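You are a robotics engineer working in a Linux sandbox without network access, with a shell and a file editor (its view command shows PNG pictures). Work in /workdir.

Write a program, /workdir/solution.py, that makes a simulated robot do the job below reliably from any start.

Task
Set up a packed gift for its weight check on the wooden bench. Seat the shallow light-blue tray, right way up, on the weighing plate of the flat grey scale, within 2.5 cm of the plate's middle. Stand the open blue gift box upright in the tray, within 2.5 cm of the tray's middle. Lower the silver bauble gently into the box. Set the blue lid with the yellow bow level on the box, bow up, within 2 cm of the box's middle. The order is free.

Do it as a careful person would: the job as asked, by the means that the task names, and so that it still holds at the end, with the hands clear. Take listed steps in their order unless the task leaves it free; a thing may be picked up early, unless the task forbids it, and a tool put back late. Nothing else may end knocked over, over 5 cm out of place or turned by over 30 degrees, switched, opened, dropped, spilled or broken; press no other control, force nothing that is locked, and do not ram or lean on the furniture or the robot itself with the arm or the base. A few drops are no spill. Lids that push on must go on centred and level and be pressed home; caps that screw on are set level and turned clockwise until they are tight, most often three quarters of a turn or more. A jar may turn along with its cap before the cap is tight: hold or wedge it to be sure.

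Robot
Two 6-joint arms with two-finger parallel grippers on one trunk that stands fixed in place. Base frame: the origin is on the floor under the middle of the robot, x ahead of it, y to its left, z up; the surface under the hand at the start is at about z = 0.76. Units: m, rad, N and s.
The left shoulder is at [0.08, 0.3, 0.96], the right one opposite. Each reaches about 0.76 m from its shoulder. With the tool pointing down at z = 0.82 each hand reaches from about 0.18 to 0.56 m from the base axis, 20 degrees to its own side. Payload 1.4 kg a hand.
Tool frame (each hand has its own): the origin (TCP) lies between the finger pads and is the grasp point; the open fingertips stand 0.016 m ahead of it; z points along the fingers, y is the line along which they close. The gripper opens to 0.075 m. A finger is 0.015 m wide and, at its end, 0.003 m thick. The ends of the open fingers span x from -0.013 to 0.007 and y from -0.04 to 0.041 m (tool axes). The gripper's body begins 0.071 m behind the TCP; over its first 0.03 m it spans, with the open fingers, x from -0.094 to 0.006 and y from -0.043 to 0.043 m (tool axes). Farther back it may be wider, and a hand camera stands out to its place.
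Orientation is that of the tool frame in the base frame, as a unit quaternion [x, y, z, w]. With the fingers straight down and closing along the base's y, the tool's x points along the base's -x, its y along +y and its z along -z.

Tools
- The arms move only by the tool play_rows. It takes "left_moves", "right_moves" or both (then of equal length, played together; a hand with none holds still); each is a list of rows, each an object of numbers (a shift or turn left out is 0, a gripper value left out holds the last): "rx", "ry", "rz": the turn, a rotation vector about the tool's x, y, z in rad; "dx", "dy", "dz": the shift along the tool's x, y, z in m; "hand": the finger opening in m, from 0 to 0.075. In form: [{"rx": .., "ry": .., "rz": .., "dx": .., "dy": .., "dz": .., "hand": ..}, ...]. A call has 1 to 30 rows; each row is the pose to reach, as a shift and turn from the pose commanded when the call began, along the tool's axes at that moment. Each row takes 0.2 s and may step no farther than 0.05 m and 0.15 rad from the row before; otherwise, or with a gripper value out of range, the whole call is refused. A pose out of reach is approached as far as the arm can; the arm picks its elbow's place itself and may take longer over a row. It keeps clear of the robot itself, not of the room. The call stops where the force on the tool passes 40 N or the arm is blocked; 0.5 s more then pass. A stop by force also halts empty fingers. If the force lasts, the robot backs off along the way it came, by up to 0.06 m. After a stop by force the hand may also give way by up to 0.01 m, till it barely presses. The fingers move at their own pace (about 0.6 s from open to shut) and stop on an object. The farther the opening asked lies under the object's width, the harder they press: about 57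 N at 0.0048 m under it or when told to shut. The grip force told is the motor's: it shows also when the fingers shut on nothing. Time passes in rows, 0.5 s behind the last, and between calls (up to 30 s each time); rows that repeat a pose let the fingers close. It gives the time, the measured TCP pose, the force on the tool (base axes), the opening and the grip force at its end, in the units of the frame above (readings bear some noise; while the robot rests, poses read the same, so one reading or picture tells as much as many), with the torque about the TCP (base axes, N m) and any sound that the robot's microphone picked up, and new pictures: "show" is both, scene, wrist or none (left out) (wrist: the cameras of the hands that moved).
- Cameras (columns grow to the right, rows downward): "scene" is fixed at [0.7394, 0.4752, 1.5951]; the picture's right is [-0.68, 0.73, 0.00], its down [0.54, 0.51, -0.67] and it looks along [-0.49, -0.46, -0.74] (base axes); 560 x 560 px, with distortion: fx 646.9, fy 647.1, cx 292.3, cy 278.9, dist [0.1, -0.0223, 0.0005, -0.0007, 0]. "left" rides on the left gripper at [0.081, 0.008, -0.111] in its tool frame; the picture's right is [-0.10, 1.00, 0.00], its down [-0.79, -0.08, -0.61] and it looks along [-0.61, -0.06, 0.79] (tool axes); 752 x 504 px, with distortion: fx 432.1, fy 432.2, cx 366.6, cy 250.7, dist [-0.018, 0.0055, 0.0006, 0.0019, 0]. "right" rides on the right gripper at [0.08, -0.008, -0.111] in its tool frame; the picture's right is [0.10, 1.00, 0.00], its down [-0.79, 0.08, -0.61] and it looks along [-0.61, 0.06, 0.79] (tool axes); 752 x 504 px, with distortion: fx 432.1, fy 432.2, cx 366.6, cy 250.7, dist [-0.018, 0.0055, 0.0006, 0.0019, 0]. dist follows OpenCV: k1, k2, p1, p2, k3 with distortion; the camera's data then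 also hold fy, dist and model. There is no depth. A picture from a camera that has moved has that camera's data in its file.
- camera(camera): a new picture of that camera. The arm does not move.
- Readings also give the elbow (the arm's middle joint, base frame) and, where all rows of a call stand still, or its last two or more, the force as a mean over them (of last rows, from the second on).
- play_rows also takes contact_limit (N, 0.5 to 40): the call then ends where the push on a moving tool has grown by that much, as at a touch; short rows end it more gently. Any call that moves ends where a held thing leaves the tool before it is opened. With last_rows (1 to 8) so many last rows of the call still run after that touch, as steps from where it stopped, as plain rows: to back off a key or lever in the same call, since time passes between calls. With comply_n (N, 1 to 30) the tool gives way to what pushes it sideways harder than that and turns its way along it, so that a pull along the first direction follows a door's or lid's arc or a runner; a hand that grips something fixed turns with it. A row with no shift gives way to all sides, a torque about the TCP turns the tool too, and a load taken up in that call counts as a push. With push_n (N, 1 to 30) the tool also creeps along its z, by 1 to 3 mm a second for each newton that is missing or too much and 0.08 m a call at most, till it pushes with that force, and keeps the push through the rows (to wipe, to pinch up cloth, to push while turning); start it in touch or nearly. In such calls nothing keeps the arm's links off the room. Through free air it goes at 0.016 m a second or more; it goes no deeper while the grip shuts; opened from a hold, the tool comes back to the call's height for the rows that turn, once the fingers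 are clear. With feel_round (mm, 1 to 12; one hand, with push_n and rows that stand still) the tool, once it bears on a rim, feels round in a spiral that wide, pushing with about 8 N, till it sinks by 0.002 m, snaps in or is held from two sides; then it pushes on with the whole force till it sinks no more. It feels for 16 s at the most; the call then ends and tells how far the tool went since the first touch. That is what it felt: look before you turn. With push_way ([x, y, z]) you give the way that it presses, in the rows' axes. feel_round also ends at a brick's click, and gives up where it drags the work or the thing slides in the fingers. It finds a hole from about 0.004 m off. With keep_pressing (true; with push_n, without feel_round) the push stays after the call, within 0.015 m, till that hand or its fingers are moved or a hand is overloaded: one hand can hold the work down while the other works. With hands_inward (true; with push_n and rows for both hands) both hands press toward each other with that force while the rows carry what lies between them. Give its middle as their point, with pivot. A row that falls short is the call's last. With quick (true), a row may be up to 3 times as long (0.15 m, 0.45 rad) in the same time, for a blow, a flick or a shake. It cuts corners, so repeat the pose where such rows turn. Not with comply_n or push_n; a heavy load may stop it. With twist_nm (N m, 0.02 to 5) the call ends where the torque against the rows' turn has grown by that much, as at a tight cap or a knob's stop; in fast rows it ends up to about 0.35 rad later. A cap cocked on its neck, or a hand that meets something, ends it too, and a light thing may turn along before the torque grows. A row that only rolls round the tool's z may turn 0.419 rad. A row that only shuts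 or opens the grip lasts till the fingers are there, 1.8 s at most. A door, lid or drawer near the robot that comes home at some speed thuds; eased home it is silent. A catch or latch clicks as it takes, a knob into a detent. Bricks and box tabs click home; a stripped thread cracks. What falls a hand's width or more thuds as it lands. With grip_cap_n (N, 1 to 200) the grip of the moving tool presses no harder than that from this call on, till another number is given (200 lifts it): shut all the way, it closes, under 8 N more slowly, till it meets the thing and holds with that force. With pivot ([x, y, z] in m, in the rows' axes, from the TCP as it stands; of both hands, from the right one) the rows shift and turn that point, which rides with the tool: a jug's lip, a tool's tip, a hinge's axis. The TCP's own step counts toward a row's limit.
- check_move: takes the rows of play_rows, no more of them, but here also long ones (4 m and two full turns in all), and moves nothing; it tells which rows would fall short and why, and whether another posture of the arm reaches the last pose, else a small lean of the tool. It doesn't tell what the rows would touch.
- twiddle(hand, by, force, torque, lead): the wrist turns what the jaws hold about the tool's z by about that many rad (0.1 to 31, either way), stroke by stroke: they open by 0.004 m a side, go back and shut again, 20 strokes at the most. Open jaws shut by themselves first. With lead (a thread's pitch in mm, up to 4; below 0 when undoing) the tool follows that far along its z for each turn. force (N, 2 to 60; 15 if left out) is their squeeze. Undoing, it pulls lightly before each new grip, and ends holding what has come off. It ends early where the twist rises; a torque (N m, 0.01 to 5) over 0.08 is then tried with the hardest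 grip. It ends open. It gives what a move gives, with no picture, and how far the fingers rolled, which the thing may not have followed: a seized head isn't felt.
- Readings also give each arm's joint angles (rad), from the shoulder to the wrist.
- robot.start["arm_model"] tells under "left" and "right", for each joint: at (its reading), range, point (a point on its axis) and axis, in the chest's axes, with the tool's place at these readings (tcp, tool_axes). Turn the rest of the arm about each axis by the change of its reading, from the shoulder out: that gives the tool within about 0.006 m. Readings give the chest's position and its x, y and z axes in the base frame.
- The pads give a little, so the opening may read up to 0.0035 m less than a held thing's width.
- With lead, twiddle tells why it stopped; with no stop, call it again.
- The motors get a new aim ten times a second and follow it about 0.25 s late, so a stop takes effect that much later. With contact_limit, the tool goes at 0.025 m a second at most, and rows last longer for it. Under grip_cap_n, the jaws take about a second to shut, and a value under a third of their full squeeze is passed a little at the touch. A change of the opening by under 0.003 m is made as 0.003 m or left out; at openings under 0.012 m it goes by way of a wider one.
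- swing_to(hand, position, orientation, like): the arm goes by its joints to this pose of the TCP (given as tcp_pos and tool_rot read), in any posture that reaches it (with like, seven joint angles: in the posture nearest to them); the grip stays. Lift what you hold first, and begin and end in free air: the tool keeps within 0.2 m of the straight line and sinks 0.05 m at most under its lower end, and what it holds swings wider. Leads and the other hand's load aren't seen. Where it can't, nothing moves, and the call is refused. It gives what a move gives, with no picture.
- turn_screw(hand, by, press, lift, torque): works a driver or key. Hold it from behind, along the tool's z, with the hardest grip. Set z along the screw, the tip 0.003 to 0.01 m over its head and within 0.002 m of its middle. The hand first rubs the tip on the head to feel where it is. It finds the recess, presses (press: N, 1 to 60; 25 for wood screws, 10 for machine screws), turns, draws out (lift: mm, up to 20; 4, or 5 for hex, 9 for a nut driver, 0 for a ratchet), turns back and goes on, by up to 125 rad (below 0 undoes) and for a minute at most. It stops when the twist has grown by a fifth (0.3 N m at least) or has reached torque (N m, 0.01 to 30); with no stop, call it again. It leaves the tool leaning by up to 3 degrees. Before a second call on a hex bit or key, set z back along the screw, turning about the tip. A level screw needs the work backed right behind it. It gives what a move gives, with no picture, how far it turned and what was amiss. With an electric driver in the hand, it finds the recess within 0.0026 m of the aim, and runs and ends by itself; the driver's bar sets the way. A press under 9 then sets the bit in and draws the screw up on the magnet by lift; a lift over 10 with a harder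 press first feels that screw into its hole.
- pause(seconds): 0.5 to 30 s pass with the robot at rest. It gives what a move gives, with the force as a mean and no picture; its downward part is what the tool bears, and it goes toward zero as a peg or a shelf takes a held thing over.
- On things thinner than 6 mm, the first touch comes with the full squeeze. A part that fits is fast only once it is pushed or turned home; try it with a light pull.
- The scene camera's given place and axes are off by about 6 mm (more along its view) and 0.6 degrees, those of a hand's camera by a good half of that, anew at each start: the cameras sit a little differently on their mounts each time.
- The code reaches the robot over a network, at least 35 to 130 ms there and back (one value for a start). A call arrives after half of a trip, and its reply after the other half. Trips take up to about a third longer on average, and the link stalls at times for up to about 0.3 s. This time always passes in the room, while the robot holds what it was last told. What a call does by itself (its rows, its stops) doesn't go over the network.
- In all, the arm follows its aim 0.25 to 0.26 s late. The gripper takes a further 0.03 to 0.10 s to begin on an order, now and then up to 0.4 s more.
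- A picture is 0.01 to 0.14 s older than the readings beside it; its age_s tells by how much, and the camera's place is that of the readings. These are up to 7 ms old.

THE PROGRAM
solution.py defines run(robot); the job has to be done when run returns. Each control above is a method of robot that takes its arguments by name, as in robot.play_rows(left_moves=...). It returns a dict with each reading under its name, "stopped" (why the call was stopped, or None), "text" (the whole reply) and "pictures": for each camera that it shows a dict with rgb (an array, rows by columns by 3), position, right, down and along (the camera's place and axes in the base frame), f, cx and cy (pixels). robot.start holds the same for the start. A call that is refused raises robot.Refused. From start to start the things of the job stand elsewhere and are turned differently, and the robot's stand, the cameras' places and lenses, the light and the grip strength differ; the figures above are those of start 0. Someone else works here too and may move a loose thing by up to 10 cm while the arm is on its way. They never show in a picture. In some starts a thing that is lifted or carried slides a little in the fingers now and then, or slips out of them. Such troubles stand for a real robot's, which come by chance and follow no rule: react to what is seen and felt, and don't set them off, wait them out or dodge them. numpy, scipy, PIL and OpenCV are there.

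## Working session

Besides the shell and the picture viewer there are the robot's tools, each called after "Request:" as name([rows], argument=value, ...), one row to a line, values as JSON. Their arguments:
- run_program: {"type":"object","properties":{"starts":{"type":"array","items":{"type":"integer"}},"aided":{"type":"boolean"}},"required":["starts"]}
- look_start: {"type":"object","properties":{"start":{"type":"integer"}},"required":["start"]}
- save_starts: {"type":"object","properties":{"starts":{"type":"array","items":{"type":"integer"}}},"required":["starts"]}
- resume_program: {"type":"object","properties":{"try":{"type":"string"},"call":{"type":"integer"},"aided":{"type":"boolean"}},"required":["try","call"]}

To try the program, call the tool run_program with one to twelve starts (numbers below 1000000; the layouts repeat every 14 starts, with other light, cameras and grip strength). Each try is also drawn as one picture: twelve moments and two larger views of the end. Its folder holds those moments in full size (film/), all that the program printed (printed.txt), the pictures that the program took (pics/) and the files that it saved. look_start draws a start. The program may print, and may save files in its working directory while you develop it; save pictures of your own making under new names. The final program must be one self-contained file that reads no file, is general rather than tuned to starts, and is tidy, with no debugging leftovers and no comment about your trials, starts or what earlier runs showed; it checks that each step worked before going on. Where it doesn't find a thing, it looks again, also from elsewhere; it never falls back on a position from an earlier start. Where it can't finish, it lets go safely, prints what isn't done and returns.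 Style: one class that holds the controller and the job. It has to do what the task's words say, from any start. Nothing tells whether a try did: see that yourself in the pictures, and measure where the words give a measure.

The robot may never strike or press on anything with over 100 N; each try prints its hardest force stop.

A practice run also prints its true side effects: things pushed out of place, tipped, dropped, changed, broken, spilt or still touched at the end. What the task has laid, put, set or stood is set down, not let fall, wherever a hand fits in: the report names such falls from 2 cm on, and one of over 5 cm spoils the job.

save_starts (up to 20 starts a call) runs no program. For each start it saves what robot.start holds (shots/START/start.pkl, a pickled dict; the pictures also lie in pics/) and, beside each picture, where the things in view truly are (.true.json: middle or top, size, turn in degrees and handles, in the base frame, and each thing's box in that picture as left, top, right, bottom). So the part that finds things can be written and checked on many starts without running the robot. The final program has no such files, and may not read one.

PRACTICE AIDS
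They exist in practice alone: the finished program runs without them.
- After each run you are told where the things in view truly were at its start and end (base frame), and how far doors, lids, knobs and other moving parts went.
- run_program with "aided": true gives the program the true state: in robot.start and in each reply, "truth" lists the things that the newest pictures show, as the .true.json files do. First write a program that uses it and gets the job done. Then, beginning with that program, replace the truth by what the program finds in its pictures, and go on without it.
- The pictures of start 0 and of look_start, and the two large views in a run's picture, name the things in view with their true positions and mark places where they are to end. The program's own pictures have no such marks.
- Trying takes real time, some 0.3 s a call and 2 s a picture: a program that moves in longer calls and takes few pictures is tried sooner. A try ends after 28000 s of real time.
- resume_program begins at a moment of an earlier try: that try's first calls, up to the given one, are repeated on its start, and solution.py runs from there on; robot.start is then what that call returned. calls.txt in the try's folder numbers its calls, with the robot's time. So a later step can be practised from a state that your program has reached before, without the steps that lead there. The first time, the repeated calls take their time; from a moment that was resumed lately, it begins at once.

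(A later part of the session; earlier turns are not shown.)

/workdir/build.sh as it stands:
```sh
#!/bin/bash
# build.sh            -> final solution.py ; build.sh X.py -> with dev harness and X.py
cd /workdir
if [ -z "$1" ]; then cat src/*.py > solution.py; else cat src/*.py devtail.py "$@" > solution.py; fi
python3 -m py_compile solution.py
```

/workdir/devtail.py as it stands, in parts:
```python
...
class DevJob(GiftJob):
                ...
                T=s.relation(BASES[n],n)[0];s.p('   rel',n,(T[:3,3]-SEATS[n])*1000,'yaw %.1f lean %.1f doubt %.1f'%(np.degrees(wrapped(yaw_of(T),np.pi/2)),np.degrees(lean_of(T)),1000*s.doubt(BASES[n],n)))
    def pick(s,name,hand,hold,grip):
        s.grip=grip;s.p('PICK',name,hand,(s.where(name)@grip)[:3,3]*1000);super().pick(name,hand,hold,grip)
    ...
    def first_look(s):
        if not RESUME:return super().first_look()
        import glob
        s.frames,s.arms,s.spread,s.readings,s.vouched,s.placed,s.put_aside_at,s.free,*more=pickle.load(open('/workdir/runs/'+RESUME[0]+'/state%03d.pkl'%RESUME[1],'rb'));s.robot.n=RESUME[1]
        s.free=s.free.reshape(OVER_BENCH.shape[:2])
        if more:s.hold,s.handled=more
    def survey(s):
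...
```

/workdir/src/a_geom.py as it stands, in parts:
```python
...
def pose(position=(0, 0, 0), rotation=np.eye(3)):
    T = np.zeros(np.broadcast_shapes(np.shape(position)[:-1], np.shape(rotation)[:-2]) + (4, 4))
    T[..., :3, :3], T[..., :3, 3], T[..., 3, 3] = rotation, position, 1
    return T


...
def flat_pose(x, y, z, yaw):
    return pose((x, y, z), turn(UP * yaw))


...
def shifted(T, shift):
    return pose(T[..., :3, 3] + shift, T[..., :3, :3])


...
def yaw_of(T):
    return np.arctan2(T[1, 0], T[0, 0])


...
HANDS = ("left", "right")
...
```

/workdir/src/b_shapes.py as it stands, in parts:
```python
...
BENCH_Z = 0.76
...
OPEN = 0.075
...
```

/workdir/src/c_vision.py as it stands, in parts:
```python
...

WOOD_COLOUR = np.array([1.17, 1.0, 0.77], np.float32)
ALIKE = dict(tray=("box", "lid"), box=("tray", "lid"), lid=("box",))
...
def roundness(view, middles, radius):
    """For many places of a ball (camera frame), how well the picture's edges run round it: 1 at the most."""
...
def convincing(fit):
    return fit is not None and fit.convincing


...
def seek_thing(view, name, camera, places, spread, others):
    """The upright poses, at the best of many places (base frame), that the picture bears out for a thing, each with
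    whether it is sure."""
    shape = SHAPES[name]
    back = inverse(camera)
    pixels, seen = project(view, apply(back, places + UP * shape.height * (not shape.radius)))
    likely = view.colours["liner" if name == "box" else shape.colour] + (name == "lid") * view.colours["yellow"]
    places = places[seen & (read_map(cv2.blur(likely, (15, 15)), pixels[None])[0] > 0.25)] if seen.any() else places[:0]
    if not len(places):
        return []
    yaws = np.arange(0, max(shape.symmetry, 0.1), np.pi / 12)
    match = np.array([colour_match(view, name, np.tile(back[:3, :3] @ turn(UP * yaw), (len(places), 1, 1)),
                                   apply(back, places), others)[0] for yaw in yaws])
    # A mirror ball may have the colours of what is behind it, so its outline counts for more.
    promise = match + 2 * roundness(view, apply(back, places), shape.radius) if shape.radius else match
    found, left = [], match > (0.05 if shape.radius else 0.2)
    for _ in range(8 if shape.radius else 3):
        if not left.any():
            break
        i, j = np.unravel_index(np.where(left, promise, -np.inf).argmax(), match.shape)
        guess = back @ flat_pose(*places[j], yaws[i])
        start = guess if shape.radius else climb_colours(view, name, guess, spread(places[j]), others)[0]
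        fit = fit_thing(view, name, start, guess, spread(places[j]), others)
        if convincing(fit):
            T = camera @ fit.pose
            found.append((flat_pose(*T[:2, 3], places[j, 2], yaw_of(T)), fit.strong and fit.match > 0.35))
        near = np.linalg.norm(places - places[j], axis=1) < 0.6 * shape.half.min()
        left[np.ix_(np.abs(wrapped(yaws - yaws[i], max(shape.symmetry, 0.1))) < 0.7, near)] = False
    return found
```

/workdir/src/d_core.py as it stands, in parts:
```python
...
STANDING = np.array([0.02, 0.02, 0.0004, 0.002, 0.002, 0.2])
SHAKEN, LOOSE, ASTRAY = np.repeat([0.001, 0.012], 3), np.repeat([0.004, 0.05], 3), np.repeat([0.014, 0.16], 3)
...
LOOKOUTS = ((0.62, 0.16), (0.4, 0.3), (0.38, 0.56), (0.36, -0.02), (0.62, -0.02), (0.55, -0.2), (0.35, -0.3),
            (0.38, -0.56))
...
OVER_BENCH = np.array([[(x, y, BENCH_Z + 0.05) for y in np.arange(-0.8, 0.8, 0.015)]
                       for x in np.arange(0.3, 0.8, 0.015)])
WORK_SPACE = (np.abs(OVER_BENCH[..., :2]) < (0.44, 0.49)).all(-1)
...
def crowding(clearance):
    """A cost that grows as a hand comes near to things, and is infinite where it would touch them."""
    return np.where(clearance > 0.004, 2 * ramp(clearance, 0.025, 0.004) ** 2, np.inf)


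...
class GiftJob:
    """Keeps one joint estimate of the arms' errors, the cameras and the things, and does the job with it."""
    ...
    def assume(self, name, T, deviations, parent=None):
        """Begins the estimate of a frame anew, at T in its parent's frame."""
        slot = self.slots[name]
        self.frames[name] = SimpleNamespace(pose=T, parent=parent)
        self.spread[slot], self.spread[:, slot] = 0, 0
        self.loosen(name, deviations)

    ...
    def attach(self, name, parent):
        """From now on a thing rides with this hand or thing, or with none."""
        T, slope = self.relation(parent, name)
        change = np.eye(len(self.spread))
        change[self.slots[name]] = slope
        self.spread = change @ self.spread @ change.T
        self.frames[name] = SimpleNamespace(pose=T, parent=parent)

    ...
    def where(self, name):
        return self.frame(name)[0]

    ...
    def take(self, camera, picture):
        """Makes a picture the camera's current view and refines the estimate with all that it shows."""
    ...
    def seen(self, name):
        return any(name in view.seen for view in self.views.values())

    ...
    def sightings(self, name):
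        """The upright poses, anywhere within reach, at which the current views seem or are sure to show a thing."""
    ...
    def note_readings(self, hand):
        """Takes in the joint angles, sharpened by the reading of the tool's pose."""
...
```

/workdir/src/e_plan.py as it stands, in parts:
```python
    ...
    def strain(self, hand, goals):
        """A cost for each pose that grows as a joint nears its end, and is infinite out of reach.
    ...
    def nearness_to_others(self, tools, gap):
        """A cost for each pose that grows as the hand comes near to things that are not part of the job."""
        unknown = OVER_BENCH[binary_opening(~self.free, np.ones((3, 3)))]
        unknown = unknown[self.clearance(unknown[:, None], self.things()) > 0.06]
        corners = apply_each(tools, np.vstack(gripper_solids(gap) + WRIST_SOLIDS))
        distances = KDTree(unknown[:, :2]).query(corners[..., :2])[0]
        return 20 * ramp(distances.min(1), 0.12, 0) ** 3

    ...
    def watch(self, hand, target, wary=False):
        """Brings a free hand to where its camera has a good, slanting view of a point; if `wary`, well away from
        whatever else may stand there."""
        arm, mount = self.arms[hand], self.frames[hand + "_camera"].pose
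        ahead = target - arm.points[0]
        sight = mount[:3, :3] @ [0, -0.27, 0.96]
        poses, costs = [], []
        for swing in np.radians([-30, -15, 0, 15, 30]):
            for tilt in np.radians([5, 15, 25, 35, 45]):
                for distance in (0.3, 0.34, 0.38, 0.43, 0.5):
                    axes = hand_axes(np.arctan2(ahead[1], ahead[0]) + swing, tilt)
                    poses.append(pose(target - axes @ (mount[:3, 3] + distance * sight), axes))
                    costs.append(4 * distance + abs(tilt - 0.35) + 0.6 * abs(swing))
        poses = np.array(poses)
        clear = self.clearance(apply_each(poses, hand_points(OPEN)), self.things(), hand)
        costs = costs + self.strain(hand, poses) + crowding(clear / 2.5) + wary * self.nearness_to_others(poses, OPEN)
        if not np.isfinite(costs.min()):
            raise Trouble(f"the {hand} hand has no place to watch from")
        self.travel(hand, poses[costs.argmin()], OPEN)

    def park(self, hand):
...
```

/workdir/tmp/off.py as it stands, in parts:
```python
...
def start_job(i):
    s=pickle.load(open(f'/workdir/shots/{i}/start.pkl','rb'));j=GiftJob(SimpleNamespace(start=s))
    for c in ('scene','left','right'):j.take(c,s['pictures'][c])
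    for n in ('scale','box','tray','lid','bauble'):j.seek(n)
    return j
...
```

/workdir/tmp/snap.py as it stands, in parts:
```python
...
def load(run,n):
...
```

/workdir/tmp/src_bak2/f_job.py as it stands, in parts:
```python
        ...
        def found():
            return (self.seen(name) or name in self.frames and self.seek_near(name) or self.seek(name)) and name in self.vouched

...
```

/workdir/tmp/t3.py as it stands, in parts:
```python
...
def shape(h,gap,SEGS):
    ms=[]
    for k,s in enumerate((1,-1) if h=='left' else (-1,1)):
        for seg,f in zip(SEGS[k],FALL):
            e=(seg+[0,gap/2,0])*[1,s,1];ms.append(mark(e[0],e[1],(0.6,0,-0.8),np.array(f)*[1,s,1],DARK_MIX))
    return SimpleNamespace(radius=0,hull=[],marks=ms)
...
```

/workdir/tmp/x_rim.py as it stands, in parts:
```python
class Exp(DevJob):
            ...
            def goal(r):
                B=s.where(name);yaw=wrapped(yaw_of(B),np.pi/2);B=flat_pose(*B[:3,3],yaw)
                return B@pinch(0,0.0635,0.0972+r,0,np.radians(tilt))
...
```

View /workdir/tmp/a.png

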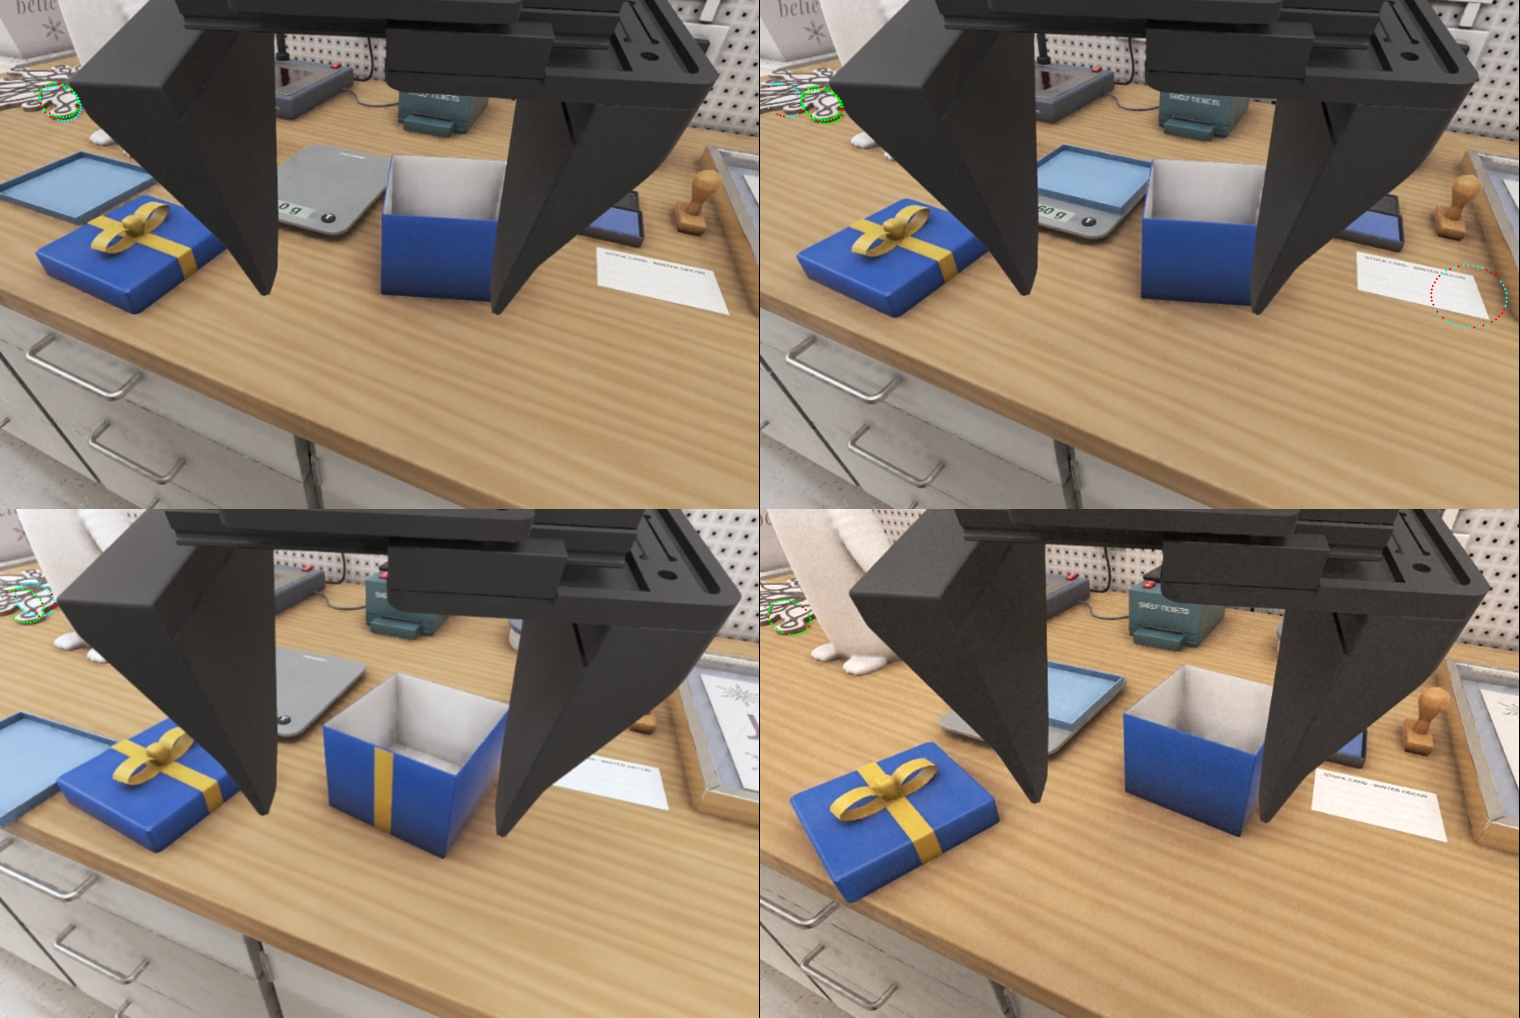

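```bash
cd /workdir && cat > tmp/t58.py <<'E'
exec(open('/workdir/tmp/snap.py').read().split("if __name__")[0])
out=sys.argv[1];R=[];_ft=fit_thing;rec=None
def fit_thing(v,n,*a,**k):
    f=_ft(v,n,*a,**k)
    if rec is not None and convincing(f):rec.append(f)
    return f
for run in sys.argv[2:]:
    d=sorted(glob.glob(f'/workdir/runs/{run}*'))[0]
    ns=sorted(int(f[-7:-4]) for f in glob.glob(d+'/snap[0-9][0-9][0-9].pkl'))
    for k,n in enumerate(ns):
        j,camera,pic=load(run,n)
        if 'bauble' not in j.frames or camera=='scene' and k%5:continue
        rec=None;j.take(camera,pic);v=j.views[camera];true=j.where('bauble')[:3,3]
        was='bauble' in v.seen and v.seen['bauble'].strong and abs(true[2]-0.79)<0.004
        rec=[];j.sightings('bauble');cam=j.where(v.camera)
        row=lambda f:dict(run=run,n=n,camera=camera,true=np.linalg.norm((cam@f.pose)[:2,3]-true[:2])<0.03,at=((cam@f.pose)[:3,3]*1000).round(),round=roundness(v,f.pose[None,:3,3],0.03)[0],dist=np.linalg.norm(f.pose[:3,3]),count=f.count,share=f.share,match=f.match,strong=f.strong,total=f.edges.total,free=len(f.good))
        rows=[row(f) for f in rec];R+=rows
        if was and not any(r['true'] and r['strong'] and r['match']>0.35 for r in rows):print('missed',{k:np.round(x,2) if not isinstance(x,str) else x for k,x in row(v.seen['bauble']).items()},any(r['true'] for r in rows),flush=True)
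pickle.dump(R,open(out,'wb'))
E
(OMP_NUM_THREADS=1 python3 tmp/t58.py tmp/r1.pkl 032_start102 032_start103 033_start112 033_start115 > tmp/o1.txt 2>&1 &  OMP_NUM_THREADS=1 python3 tmp/t58.py tmp/r2.pkl 033_start119 033_start120 033_start124 032_start108 > tmp/o2.txt 2>&1; wait); cat tmp/o1.txt tmp/o2.txt | sed 's/np.float64//g;s/np.int64//g;s/np.float32//g' | cut -c1-260; python3 - <<'E'
import pickle,numpy as np
np.set_printoptions(precision=2,suppress=True,linewidth=200)
R=pickle.load(open('tmp/r1.pkl','rb'))+pickle.load(open('tmp/r2.pkl','rb'))
for cam in (('scene',),('left','right')):
  for t in (True,False):
    for s in (True,False):
        x=np.array([r['round'] for r in R if r['true']==t and r['strong']==s and r['camera'] in cam])
        if len(x):print(cam,'true' if t else 'false','strong' if s else 'weak',len(x),np.percentile(x,[0,5,25,50,75,95,100]))
E
```

```text
Traceback (most recent call last):
numpy._core._exceptions._UFuncOutputCastingError: Cannot cast ufunc 'multiply' output from dtype('float64') to dtype('bool') with casting rule 'same_kind'

During handling of the above exception, another exception occurred:

Traceback (most recent call last):
  File "/workdir/tmp/t58.py", line 18, in <module>
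    if was and not any(r['true'] and r['strong'] and r['match']>0.35 for r in rows):print('missed',{k:np.round(x,2) if not isinstance(x,str) else x for k,x in row(v.seen['bauble']).items()},any(r['true'] for r in rows),flush=True)
                                                                                                      ~~~~~~~~^^^^^
numpy._core._exceptions._UFuncOutputCastingError: Cannot cast ufunc 'multiply' output from dtype('float64') to dtype('bool') with casting rule 'same_kind'
Traceback (most recent call last):
numpy._core._exceptions._UFuncOutputCastingError: Cannot cast ufunc 'multiply' output from dtype('float64') to dtype('bool') with casting rule 'same_kind'

During handling of the above exception, another exception occurred:

Traceback (most recent call last):
  File "/workdir/tmp/t58.py", line 18, in <module>
    if was and not any(r['true'] and r['strong'] and r['match']>0.35 for r in rows):print('missed',{k:np.round(x,2) if not isinstance(x,str) else x for k,x in row(v.seen['bauble']).items()},any(r['true'] for r in rows),flush=True)
                                                                                                      ~~~~~~~~^^^^^
numpy._core._exceptions._UFuncOutputCastingError: Cannot cast ufunc 'multiply' output from dtype('float64') to dtype('bool') with casting rule 'same_kind'Traceback (most recent call last):
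  File "<stdin>", line 3, in <module>
FileNotFoundError: [Errno 2] No such file or directory: 'tmp/r1.pkl'
```

```bash
cd /workdir && sed -i "s/print('missed',{k:np.round(x,2) if not isinstance(x,str) else x for k,x in row(v.seen\['bauble'\]).items()}/print('missed',*['%s=%s'%(k,'%.2f'%x if isinstance(x,(float,np.floating)) else x) for k,x in row(v.seen['bauble']).items()]/" tmp/t58.py && cat > tmp/t59.py <<'E'
import pickle,numpy as np
np.set_printoptions(precision=2,suppress=True,linewidth=200)
R=pickle.load(open('tmp/r1.pkl','rb'))+pickle.load(open('tmp/r2.pkl','rb'))
for cam in (('scene',),('left','right')):
  for t in (True,False):
    for s in (True,False):
        x=np.array([r['round'] for r in R if r['true']==t and r['strong']==s and r['camera'] in cam])
        if len(x):print(cam,'true' if t else 'false','strong' if s else 'weak',len(x),np.percentile(x,[0,5,25,50,75,95,100]))
E
(OMP_NUM_THREADS=1 python3 tmp/t58.py tmp/r1.pkl 032_start102 032_start103 033_start112 033_start115 > tmp/o1.txt 2>&1 &  OMP_NUM_THREADS=1 python3 tmp/t58.py tmp/r2.pkl 033_start119 033_start120 033_start124 032_start108 > tmp/o2.txt 2>&1; wait); cat tmp/o1.txt tmp/o2.txt | cut -c1-220; python3 tmp/t59.py
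```

```text
missed run=032_start102 n=66 camera=left true=True at=[719. 160. 789.] round=0.30 dist=0.26 count=43 share=0.84 match=0.36 strong=True total=98 free=51 False
missed run=032_start102 n=74 camera=left true=True at=[719. 160. 790.] round=0.29 dist=0.26 count=43 share=0.84 match=0.36 strong=True total=98 free=51 False
missed run=032_start102 n=80 camera=left true=True at=[719. 160. 790.] round=0.31 dist=0.26 count=43 share=0.84 match=0.42 strong=True total=98 free=51 False
missed run=032_start102 n=85 camera=left true=True at=[719. 160. 790.] round=0.30 dist=0.26 count=43 share=0.84 match=0.43 strong=True total=98 free=51 False
missed run=032_start102 n=96 camera=left true=True at=[719. 160. 789.] round=0.32 dist=0.21 count=45 share=0.90 match=0.18 strong=True total=120 free=50 False
missed run=032_start103 n=11 camera=left true=True at=[659. 185. 790.] round=0.26 dist=0.42 count=31 share=0.97 match=0.21 strong=True total=61 free=32 True
missed run=032_start103 n=17 camera=left true=True at=[659. 185. 790.] round=0.52 dist=0.38 count=62 share=0.91 match=0.27 strong=True total=68 free=68 True
missed run=032_start103 n=21 camera=left true=True at=[659. 185. 790.] round=0.35 dist=0.38 count=53 share=0.79 match=0.29 strong=True total=67 free=67 True
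missed run=032_start103 n=28 camera=left true=True at=[659. 185. 790.] round=0.42 dist=0.15 count=82 share=0.80 match=0.52 strong=True total=120 free=102 False
missed run=032_start103 n=100 camera=left true=True at=[658. 185. 790.] round=0.29 dist=0.18 count=53 share=0.72 match=0.29 strong=True total=120 free=74 True
missed run=033_start115 n=110 camera=left true=True at=[633. 173. 789.] round=0.38 dist=0.20 count=45 share=0.92 match=0.25 strong=True total=120 free=49 False
missed run=033_start115 n=113 camera=left true=True at=[632. 173. 790.] round=0.33 dist=0.16 count=50 share=0.86 match=0.33 strong=True total=120 free=58 True
missed run=033_start115 n=126 camera=left true=True at=[632. 172. 790.] round=0.14 dist=0.15 count=81 share=0.85 match=0.30 strong=True total=120 free=95 False
missed run=033_start115 n=131 camera=left true=True at=[632. 172. 790.] round=0.14 dist=0.15 count=79 share=0.84 match=0.31 strong=True total=120 free=94 True
missed run=033_start119 n=252 camera=left true=True at=[702. 166. 790.] round=0.38 dist=0.15 count=111 share=0.93 match=0.11 strong=True total=120 free=120 True
missed run=033_start120 n=94 camera=left true=True at=[616. 193. 790.] round=0.59 dist=0.15 count=100 share=0.88 match=0.36 strong=True total=120 free=113 True
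missed run=033_start120 n=98 camera=left true=True at=[616. 193. 790.] round=0.43 dist=0.14 count=112 share=0.93 match=0.20 strong=True total=120 free=120 True
missed run=032_start108 n=52 camera=left true=True at=[700. 177. 790.] round=0.44 dist=0.47 count=47 share=0.87 match=0.34 strong=True total=54 free=54 True
missed run=032_start108 n=76 camera=left true=True at=[699. 176. 790.] round=0.45 dist=0.47 count=47 share=0.87 match=0.31 strong=True total=54 free=54 True
missed run=032_start108 n=248 camera=left true=True at=[702. 172. 790.] round=0.33 dist=0.20 count=45 share=0.87 match=0.31 strong=True total=120 free=52 False
('scene',) true strong 63 [0.38 0.55 0.6  0.63 0.76 0.8  0.81]
('scene',) true weak 19 [0.31 0.38 0.46 0.51 0.56 0.71 0.73]
('scene',) false weak 196 [0.17 0.31 0.42 0.47 0.53 0.57 0.64]
('left', 'right') true strong 247 [0.15 0.32 0.49 0.63 0.68 0.72 0.74]
('left', 'right') true weak 63 [0.24 0.25 0.38 0.47 0.58 0.62 0.64]
('left', 'right') false strong 9 [0.13 0.16 0.3  0.31 0.34 0.39 0.4 ]
('left', 'right') false weak 282 [-0.01  0.1   0.19  0.27  0.35  0.48  0.59]
```

```bash
cd /workdir && python3 - <<'E'
p='src/c_vision.py';s=open(p).read()
old='''            T = camera @ fit.pose
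            found.append((flat_pose(*T[:2, 3], places[j, 2], yaw_of(T)), fit.strong and fit.match > 0.35))
'''
new='''            T, sure = camera @ fit.pose, fit.strong and fit.match > 0.35
            if shape.radius and fit.count <= 40:
                # A fine pattern has edges near every point of a small circle.
                sure = sure and roundness(view, fit.pose[None, :3, 3], shape.radius)[0] > 0.45
            found.append((flat_pose(*T[:2, 3], places[j, 2], yaw_of(T)), sure))
'''
assert old in s;open(p,'w').write(s.replace(old,new))
p='src/e_plan.py';s=open(p).read()
old='''        costs = costs + self.strain(hand, poses) + crowding(clear / 2.5) + wary * self.nearness_to_others(poses, OPEN)
'''
new='''        costs = costs + self.strain(hand, poses) + crowding(clear / 2.5)
        if wary:
            near = np.max([self.nearness_to_others(shifted(poses, (-back, 0, 0)), OPEN) for back in (0, 0.08, 0.16)], 0)
            costs += np.where(near < 2.5, near, np.inf)
'''
assert old in s;open(p,'w').write(s.replace(old,new))
s=open('devtail.py').read()
s=s.replace("        s.free=s.free.reshape(OVER_BENCH.shape[:2])\n","        s.free=s.free if s.free.shape==WORK_SPACE.shape else WORK_SPACE.copy()\n")
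s=s.replace("    def pick(s,name,hand,hold,grip):","    def watch(s,hand,target,wary=False):\n        s.p('WATCH',hand,target*1000,wary);super().watch(hand,target,wary)\n    def pick(s,name,hand,hold,grip):")
open('devtail.py','w').write(s)
E
cat > exp5.py <<'E'

RESUME=('034_start131',112)
def _fl(s):
    GiftJob.first_look(s)
    s.readings=dict(s.robot.r.start)
    for h in HANDS:s.note_readings(h);s.arms[h].aim=s.arms[h].read
    s.views.clear()
    s.assume('tray',flat_pose(.661,.034,.778,np.radians(-89)),STANDING/6);s.assume('box',flat_pose(.662,.028,.78,np.pi/2),STANDING/6)
    s.assume('bauble',flat_pose(.65,.12,.79,0),2*LOOSE)
    s.attach('tray','scale');s.attach('box','tray')
    s.vouched={'scale','tray','box','lid'};s.handled={'tray','box','bauble'};s.placed={'tray','box'}
DevJob.first_look=_fl
E
./build.sh exp5.py; cat > tmp/t60.py <<'E'
exec(open('/workdir/tmp/off.py').read())
for i in (0,131):
    j=start_job(i)
    def travel(hand,goal,gap=None):print('   ',hand,(goal[:3,3]*1000).round(),'tilt %.0f hd %.0f'%(np.degrees(np.arccos(-goal[2,2])),np.degrees(np.arctan2(-goal[0,1],goal[1,1]))),j.nearness_to_others(goal[None],OPEN))
    j.travel=travel
    for x,y in LOOKOUTS+((0.69,0.57),(0.71,-0.167)):
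        print(i,x,y,end='')
        try:j.watch(HANDS[y<0],np.array([x,y,BENCH_Z]),True)
        except Trouble as t:print(t)
E
OMP_NUM_THREADS=1 python3 tmp/t60.py
```

```text
0 0.62 0.16    left [489. 130. 923.] tilt 25 hd 16 [0.01]
0 0.4 0.3    left [307. 252. 896.] tilt 25 hd 30 [0.]
0 0.38 0.56    left [ 177.  412. 1032.] tilt 25 hd 39 [0.]
0 0.36 -0.02    right [297. -88. 945.] tilt 15 hd 43 [0.]
0 0.62 -0.02    right [401. -75. 951.] tilt 35 hd 12 [0.]
0 0.55 -0.2    right [ 372. -245.  924.] tilt 35 hd 12 [0.16]
0 0.35 -0.3    right [ 293. -339.  913.] tilt 15 hd 30 [0.14]
0 0.38 -0.56    right [ 297. -367.  889.] tilt 45 hd -69 [0.02]
0 0.69 0.57the left hand has no place to watch from
0 0.71 -0.167    right [ 426. -163.  989.] tilt 35 hd -3 [0.16]
131 0.62 0.16    left [524. 134. 898.] tilt 25 hd 16 [0.03]
131 0.4 0.3    left [302. 303. 945.] tilt 15 hd 0 [0.07]
131 0.38 0.56    left [168. 530. 887.] tilt 45 hd 9 [0.14]
131 0.36 -0.02    right [291. -89. 895.] tilt 25 hd 43 [0.]
131 0.62 -0.02    right [509. -81. 922.] tilt 25 hd 27 [0.02]
131 0.55 -0.2    right [ 457. -224.  941.] tilt 15 hd 12 [0.14]
131 0.35 -0.3    right [ 305. -304.  920.] tilt 5 hd 0 [0.]
131 0.38 -0.56    right [ 299. -366.  884.] tilt 45 hd -69 [0.09]
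131 0.69 0.57the left hand has no place to watch from
131 0.71 -0.167    right [ 518. -164.  983.] tilt 25 hd -3 [0.]
```

Request:
resume_program(try="034_start131", call=112)

```text
start 131: the program ran to its end; ended at 708 s after 130 calls; force stops 0; side effects: bauble on the floor; bauble was dropped, not set down; picture: runs/039_start131/film.png
truly, at the start (base frame, m): weighing tray middle [0.377, 0.213, 0.766], turned -90.0 degrees; parcel scale pan top [0.658, 0.03, 0.778], turned -90.0 degrees; gift box middle [0.511, -0.213, 0.808], turned 80.0 degrees; weighing tray floor top [0.377, 0.213, 0.762], turned -90.0 degrees; round bauble middle [0.661, 0.183, 0.797], turned 105.0 degrees; box lid middle [0.418, 0.032, 0.786], turned 173.0 degrees; stock card middle [0.625, -0.4, 0.76], turned -87.0 degrees; tall glitter penguin middle [0.682, 0.401, 0.942], turned -98.0 degrees; parcel scale tare button middle [0.554, -0.025, 0.779], slid to -0.0 (shut 0.0, open 0.002); ink pad middle [0.75, -0.33, 0.768], turned -90.0 degrees; parcel scale middle [0.64, 0.03, 0.769], turned -90.0 degrees; small glitter penguin middle [0.441, 0.68, 0.886], turned -90.0 degrees
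truly, at the end (base frame, m): weighing tray middle [0.661, 0.032, 0.784], turned -89.0 degrees; parcel scale pan top [0.658, 0.03, 0.778], turned -90.0 degrees; gift box middle [0.662, 0.027, 0.828], turned 90.0 degrees; weighing tray floor top [0.661, 0.032, 0.78], turned -89.0 degrees; gift box top [0.662, 0.027, 0.784], turned 90.0 degrees; box lid middle [0.418, 0.032, 0.786], turned 173.0 degrees; parcel scale tare button middle [0.554, -0.025, 0.779], slid to -0.0 (shut 0.0, open 0.002); stock card middle [0.625, -0.4, 0.76], turned -87.0 degrees; tall glitter penguin middle [0.682, 0.401, 0.942], turned -98.0 degrees
truly, parts that move: parcel scale tare button slides from 0 (shut) to 2 (open) mm: -0 at the start, -0 to -0 on the way, -0 at the end; top right bench drawer slides from 0 (shut) to 420 (open) mm: 0 at the start, 0 to 0 on the way, 0 at the end; printer switch turns from 9 (shut) to -9 (open) degrees: 9 at the start, 9 to 9 on the way, 9 at the end; middle right bench drawer slides from 0 (shut) to 420 (open) mm: 0 at the start, 0 to 0 on the way, 0 at the end; turntable switch turns from 9 (shut) to -9 (open) degrees: 9 at the start, 9 to 9 on the way, 9 at the end; print key slides from 0 (shut) to 2 (open) mm: -0 at the start, -0 to -0 on the way, -0 at the end
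Trouble: the bauble is nowhere to be seen.
Trouble: the bauble is nowhere to be seen.
Trouble: the bauble is nowhere to be seen.
Not in place: bauble, lid.
```

```bash
cd /workdir && ls runs | tail -4 && cut -c1-170 runs/039_start131/dev.txt | head -60
```

```text
035_start131
036_start131
037_start131
039_start131
#0 look scene pic 2 
#0 look right pic 2 
#0 look left pic 2 
#0 seek scale True [641.1  28.6 760. ] ['scene', 'right', 'left']
#0 seek box True [ 509.9 -213.6  760. ] ['scene', 'right']
#0 seek tray True [378.6 214.  760. ] ['scene', 'left']
#0 seek lid True [418.6  32.6 759.9] ['scene', 'left']
#0 seek bauble True [663.1 181.5 790. ] ['scene']
#0 SURVEY
#1 look scene pic 3  lid:63/1/0.97/0.95/s0 tray:37/0/0.82/0.93/s2 box:89/0/0.97/0.99/s3 scale:46/0/1.00/0.26/s1
#2 look left pic 4  lid:88/0/0.99/0.98/s4 (tray:19/0/1.00/0.70) box:47/0/0.96/0.98/s1 scale:20/0/0.95/0.88/s3 (bauble:12/3/0.36/-0.32)
#3 look right pic 5  lid:81/0/1.00/0.90/s1 tray:20/0/1.00/0.91/s1 (box:13/0/1.00/0.98) (scale:16/0/1.00/0.80)
#3 seek bauble False  []
#4 look scene pic 6  lid:63/1/0.97/0.95/s0 tray:33/0/0.73/0.93/s1 box:89/0/0.97/0.99/s2 scale:46/0/1.00/0.25/s0
#4 WATCH left [650. 120. 790.] True
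#6 glide left 316 to [555. 150. 928.] top 978 err [-0.8 -0.1 -1.7  0.1  0.6  0.1] F [-8.1, 1.6, -1.6] gap 0.0748
#7 look left pic 7  tray:66/0/1.00/0.80/s4 box:138/0/1.00/0.99/s0 scale:107/0/0.96/0.73/s2
#7 seek bauble False  []
#9 glide left 314 to [270. 270. 980.] top 980 err [-0.6  0.9  0.1  0.1 -0.1  0. ] F [0.0, -1.3, -1.6] gap 0.0748
#9 WATCH right [ 709.  -169.2  790. ] True
#11 glide right 308 to [ 557. -165.  928.] top 979 err [ 0.2 -1.1 -1.8 -0.3  0.5  0.3] F [-5.7, -2.2, -1.2] gap 0.075
#12 look right pic 8  tray:61/0/0.95/0.91/s2 box:69/2/0.96/0.99/s1 scale:42/0/1.00/0.40/s7
#12 seek bauble False  []
#12 WATCH right [ 711.  -556.2  790. ] True
#13 glide right 181 to [ 502. -312.  961.] top 961 err [-0.2  0.4  1.4  0.2 -0.4  0. ] F [1.2, 0.2, -0.5] gap 0.075
#14 look right pic 9 
#14 seek bauble False  []
#16 glide right 270 to [ 270. -270.  980.] top 987 err [-1.1  0.  -3.1 -0.1  0.4 -0.3] F [-0.1, -0.6, 0.2] gap 0.075
#16 WATCH left [677.9 602.  790. ] True
#18 glide left 268 to [490. 338. 963.] top 987 err [-2.5 -1.6 -5.5 -0.4  0.6 -0.3] F [-3.1, 0.8, -0.7] gap 0.0748
#19 look left pic 10 
#19 seek bauble False  []
#19 WATCH left [620. 160. 760.] True
#20 glide left 215 to [521. 160. 898.] top 958 err [ 0.5 -0.7  1.6 -0.1 -0.1  0.3] F [-5.5, 1.3, -0.7] gap 0.0748
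#21 look left pic 11  tray:71/0/1.00/0.85/s2 box:130/1/0.96/0.97/s1 scale:95/0/0.74/0.67/s3 (bauble:12/0/0.38/-0.50)
#21 seek bauble False  []
#21 WATCH left [400. 300. 760.] True
#22 glide left 241 to [326. 301. 913.] top 913 err [ 0.9  0.3 -0.1  0.1 -0.4 -0.2] F [-2.0, -0.6, -0.9] gap 0.0748
#23 look left pic 12  lid:85/0/0.96/0.88/s0 tray:22/0/1.00/0.70/s0 box:28/0/0.97/0.84/s3 scale:63/0/1.00/0.90/s1
#23 seek bauble False  []
#23 WATCH left [380. 560. 760.] True
#25 glide left 284 to [168. 530. 887.] top 1017 err [-0.5  1.8  2.6  0.2  0.5 -0.4] F [0.6, 0.0, 2.3] gap 0.0748
#26 look left pic 13  (box:8/0/0.47/0.64) (bauble:15/0/0.43/0.97)
#26 seek bauble False  []
#28 glide left 304 to [270. 270. 980.] top 1023 err [ 2.1 -1.   2.8 -0.6 -0.7  0.3] F [0.0, -1.1, 1.5] gap 0.0748
#28 WATCH right [360. -20. 760.] True
#29 glide right 206 to [291. -89. 895.] top 976 err [-0.8  0.3 -0.   0.  -0.  -0.3] F [-0.1, -0.2, 1.4] gap 0.075
#30 look right pic 14  lid:110/0/0.97/0.84/s2 tray:31/0/0.91/0.93/s5 (box:17/0/1.00/0.81) scale:47/0/0.89/0.84/s2
#30 seek bauble False  []
#30 WATCH right [620. -20. 760.] True
#31 glide right 244 to [535. -67. 895.] top 895 err [-0.2 -0.2  1.2  0.3  0.1  0.6] F [-6.9, -3.2, -1.3] gap 0.075
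#32 look right pic 15  lid:48/0/1.00/0.91/s1 tray:74/0/0.96/0.93/s5 box:103/2/0.97/0.98/s6 scale:139/0/0.99/0.79/s7
#32 seek bauble False  []
#32 WATCH right [ 550. -200.  760.] True
#33 glide right 177 to [ 456. -223.  895.] top 896 err [ 0.   0.8 -1.4 -0.1 -0.2  0.1] F [3.7, 2.4, 0.4] gap 0.075
#34 look right pic 16  lid:30/0/0.65/0.91/s12 tray:48/0/0.98/0.85/s2 box:83/0/0.99/0.96/s1 scale:87/0/0.98/0.80/s2
#34 seek bauble False  []
#34 WATCH right [ 350. -300.  760.] True
#35 glide right 179 to [ 305. -304.  920.] top 920 err [-1.1 -1.   0.2  0.   0.1 -0.2] F [-4.9, 1.2, -2.8] gap 0.075
#36 look right pic 17  lid:67/0/0.94/0.95/s1 tray:20/0/0.91/0.70/s0 box:58/0/0.94/0.97/s1 scale:56/0/1.00/0.82/s1
```

View /workdir/runs/039_start131/film.png

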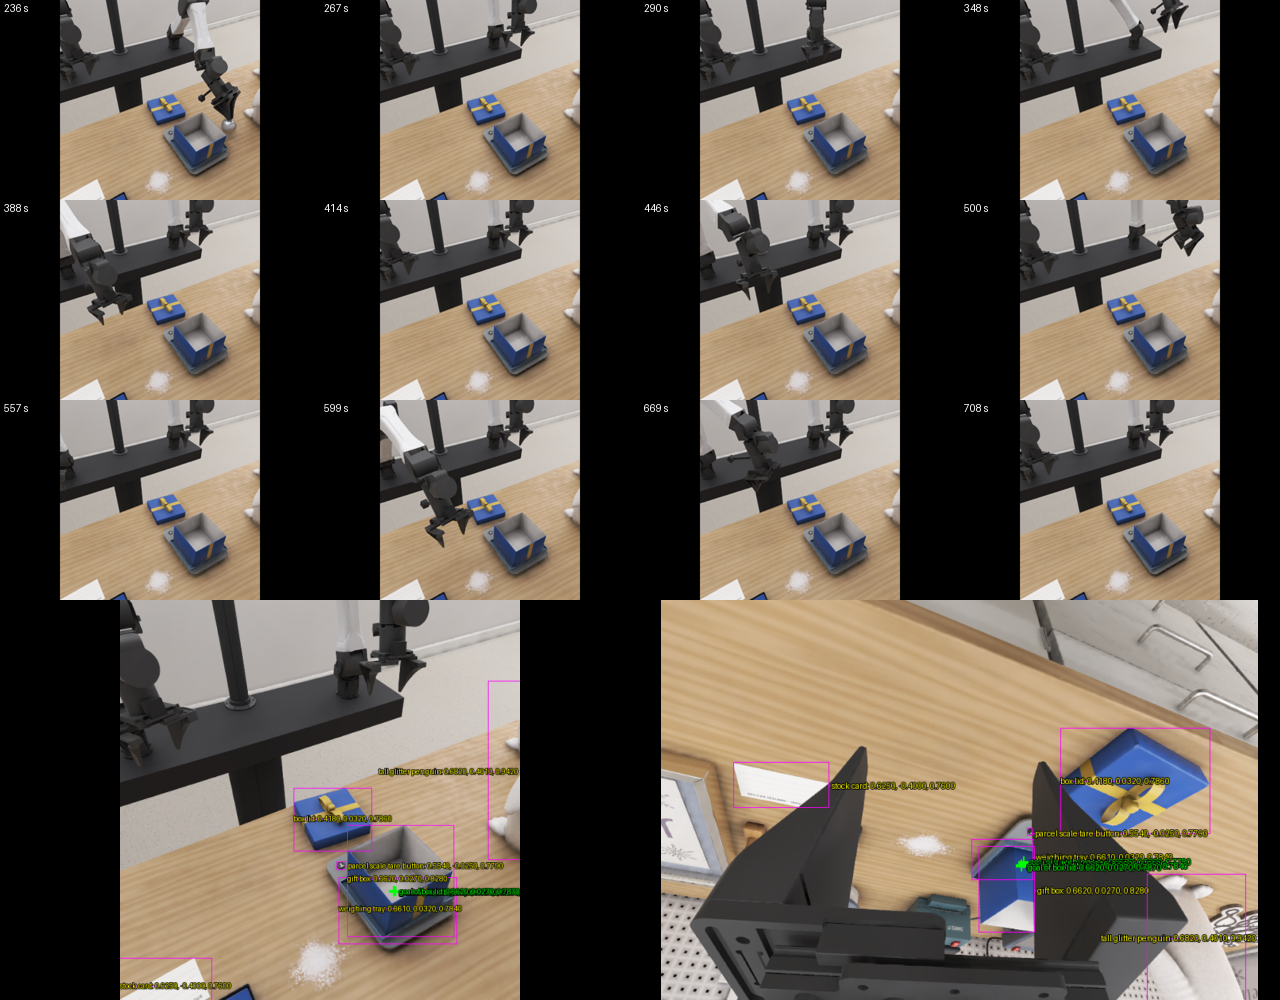

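```bash
cd /workdir && for f in $(grep -l 'left the tool' runs/0[0-3]*/dev.txt); do echo "== $f"; grep -B7 'left the tool' $f | grep -E 'glide|fingers|in hand|SAY' | cut -c1-190; done 2>&1 | tail -70; ls runs | wc -l
```

```text
== runs/013_start10/dev.txt
#129 fingers right 0.0 {'grip_cap_n': 25} -> 0.001 24.4 
#130 glide right 20 to [ 642. -102.  818.] err [-3.8 -1.6 -9.9 -0.5  1.5  0. ] F [-0.3, -0.3, -3.6] gap 0.001 
#132    in hand [-0.5 -0.3 -0.4 -0.2 -0.1  0.1]
#133 glide right 11 to [ 638. -105.  819.] err [-1.2 -0.7  0.3 -0.2  0.4 -0. ] F [0.1, -0.3, -2.6] gap 0.001 
#134 glide right 6 to [ 635. -102.  816.] err [ 2.3 -3.4  7.3 -0.8 -0.8 -1. ] F [-2.6, -0.9, -0.2] gap 0.0 stopped in row 4 (right hand): the held thing left the tool; the commanded pose is 
#134 SAY Trouble: the right arm was stopped (stopped in row 4 (right hand): the held thing left the tool; the commanded pose is now the measured one).
== runs/021_start0/dev.txt
#16 fingers left 0.0 {'grip_cap_n': 25} -> 0.0009 56.8 
#17 glide left 20 to [251. 346. 803.] top 803 err [-1.3 -0.5 -0.7 -0.3  0.2 -0. ] F [-0.3, -0.8, -2.9] gap 0.0009
#19    in hand [-1.   0.9  2.2 -3.9  0.1  0.2]
#20 glide left 386 to [478.  37. 825.] top 865 err [-229.4  267.4    2.2   -0.5    3.    -0. ] F [-0.1, -0.8, 0.2] gap 0.0
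#20 SAY Trouble: the left arm did not finish its move (stopped in row 9 (left hand): the held thing left the tool; the commanded pose is now the measured one).
== runs/021_start1/dev.txt
#104 fingers left 0.0 {'grip_cap_n': 7} -> 0.0138 7.4 
#105 fingers left 0.0 {'grip_cap_n': 15} -> 0.0135 16.0 
#106 glide left 20 to [596. 197. 860.] top 860 err [ -1.7  -1.  -16.4   0.1   0.4  -0.1] F [-0.4, -0.1, -0.2] gap 0.0
#106 SAY Trouble: the left arm did not finish its move (stopped in row 4 (left hand): the held thing left the tool; the commanded pose is now the measured one).
== runs/024_start14/dev.txt
#17 glide left 20 to [248. 346. 802.] top 802 err [-1.1 -0.3 -0.2 -0.1  0.2  0.1] F [0.3, 1.2, -3.5] gap 0.0015
#19    in hand [-1.3  0.6 -0.9 -1.  -0.1 -0.1]
#20 glide left 385 to [478.  39. 823.] top 860 err [-229.4  188.1   30.4   -0.8    0.2    0.4] F [-0.1, 0.5, -0.3] gap 0.0005
#20 SAY Trouble: the left arm did not finish its move (stopped in row 14 (left hand): the held thing left the tool; the commanded pose is now the measured one).
== runs/027_start26/dev.txt
#13 glide left 27 to [247. 223. 782.] top 808 err [ 0.3 -0.1  0.   0.1 -0.3  0. ] F [-0.1, 2.0, 2.2] gap 0.0239
#16 fingers left 0.0 {'grip_cap_n': 25} -> 0.001 53.4 
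#17 glide left 20 to [246. 224. 801.] top 801 err [ 0.8 -0.7  0.1 -0.2 -0.2  0.1] F [-0.3, -0.4, 1.1] gap 0.0
#17 SAY Trouble: the left arm did not finish its move (stopped in row 9 (left hand): the held thing left the tool; the commanded pose is now the measured one).
== runs/028_start39/dev.txt
#55 glide left 20 to [329. 328. 801.] top 801 err [ 0.2  0.3 -0.4  0.1 -0.1 -0.3] F [-0.1, 0.8, -2.1] gap 0.0009
#57    in hand [ 0.9  0.2 -1.6  0.2  0.4  0.1]
#58 glide left 342 to [538.  59. 822.] top 861 err [-209.1  180.     8.8    0.9    0.1   -0.6] F [0.0, -0.5, 0.4] gap 0.0
#58 SAY Trouble: the left arm did not finish its move (stopped in row 11 (left hand): the held thing left the tool; the commanded pose is now the measured one).
== runs/032_start101/dev.txt
#17 fingers left 0.0 {'grip_cap_n': 25} -> 0.0008 57.6 
#18 glide left 20 to [254. 255. 801.] top 801 err [-0.5  0.1  0.5 -0.1  0.3  0.2] F [0.7, 0.6, -2.1] gap 0.0008
#20    in hand [-0.7  0.4  0.1  0.   0.2  0. ]
#21 glide left 380 to [531.  -5. 821.] top 858 err [-272.6  205.7   14.7   -0.2    0.4   -0.3] F [0.4, 0.9, -0.6] gap 0.0
#21 SAY Trouble: the left arm did not finish its move (stopped in row 11 (left hand): the held thing left the tool; the commanded pose is now the measured one).
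== runs/032_start108/dev.txt
#18 fingers left 0.0 {'grip_cap_n': 25} -> 0.001 45.1 
#19 glide left 20 to [415. 331. 800.] top 800 err [-1.8  1.  -2.1  0.2  0.5  0.2] F [-0.3, -0.4, -3.3] gap 0.001
#21    in hand [ 0.9  1.1  0.6  0.1 -0.2  0.6]
#22 glide left 345 to [634.  69. 821.] top 858 err [-218.1  259.2  -13.     0.3   -0.7   -0.1] F [-0.2, 0.8, -0.2] gap 0.0
#22 SAY Trouble: the left arm did not finish its move (stopped in row 5 (left hand): the held thing left the tool; the commanded pose is now the measured one).
#126 fingers left 0.0 {'grip_cap_n': 25} -> 0.001 52.2 
#127 glide left 20 to [445. 249. 799.] top 799 err [ 0.1 -0.4 -2.   0.  -0.2 -0. ] F [0.4, 0.9, -3.1] gap 0.001
#129    in hand [-1.  -1.1 -1.5  0.   0.1  0.2]
#130 glide left 307 to [632.  66. 820.] top 857 err [-185.2  110.2   17.6    0.1   -0.   -73.2] F [-0.1, 0.4, 0.2] gap 0.0
#130 SAY Trouble: the left arm did not finish its move (stopped in row 14 (left hand): the held thing left the tool; the commanded pose is now the measured one).
== runs/033_start119/dev.txt
#12 glide left 25 to [356. 323. 782.] top 806 err [-0.4  0.3 -0.4  0.2 -0.   0. ] F [-0.2, 1.5, 1.7] gap 0.0238
#15 fingers left 0.0 {'grip_cap_n': 25} -> 0.0011 22.9 
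#16 glide left 20 to [355. 324. 801.] top 801 err [-0.7  0.3 -0.6  0.1  0.2  0.1] F [1.3, -0.2, -2.9] gap 0.0
#16 SAY Trouble: the left arm did not finish its move (stopped in row 9 (left hand): the held thing left the tool; the commanded pose is now the measured one).
#330 fingers right 0.0 {'grip_cap_n': 25} -> 0.0173 20.6 
#331 glide right 20 to [363.  24. 826.] top 826 err [-1.2 -0.3 -1.1  0.   0.2  0. ] F [-2.0, -1.1, -3.1] gap 0.0173
#333    in hand [-0.4  1.7 -1.3 -0.6 -1.  -0.2]
#334 glide right 298 to [576.   5. 954.] top 961 err [-215.2    8.4  -68.1   -7.5    0.8   60.2] F [0.1, -0.1, -0.9] gap 0.0
#334 SAY Trouble: the right arm did not finish its move (stopped in row 14 (right hand): the held thing left the tool; the commanded pose is now the measured one).
89
```

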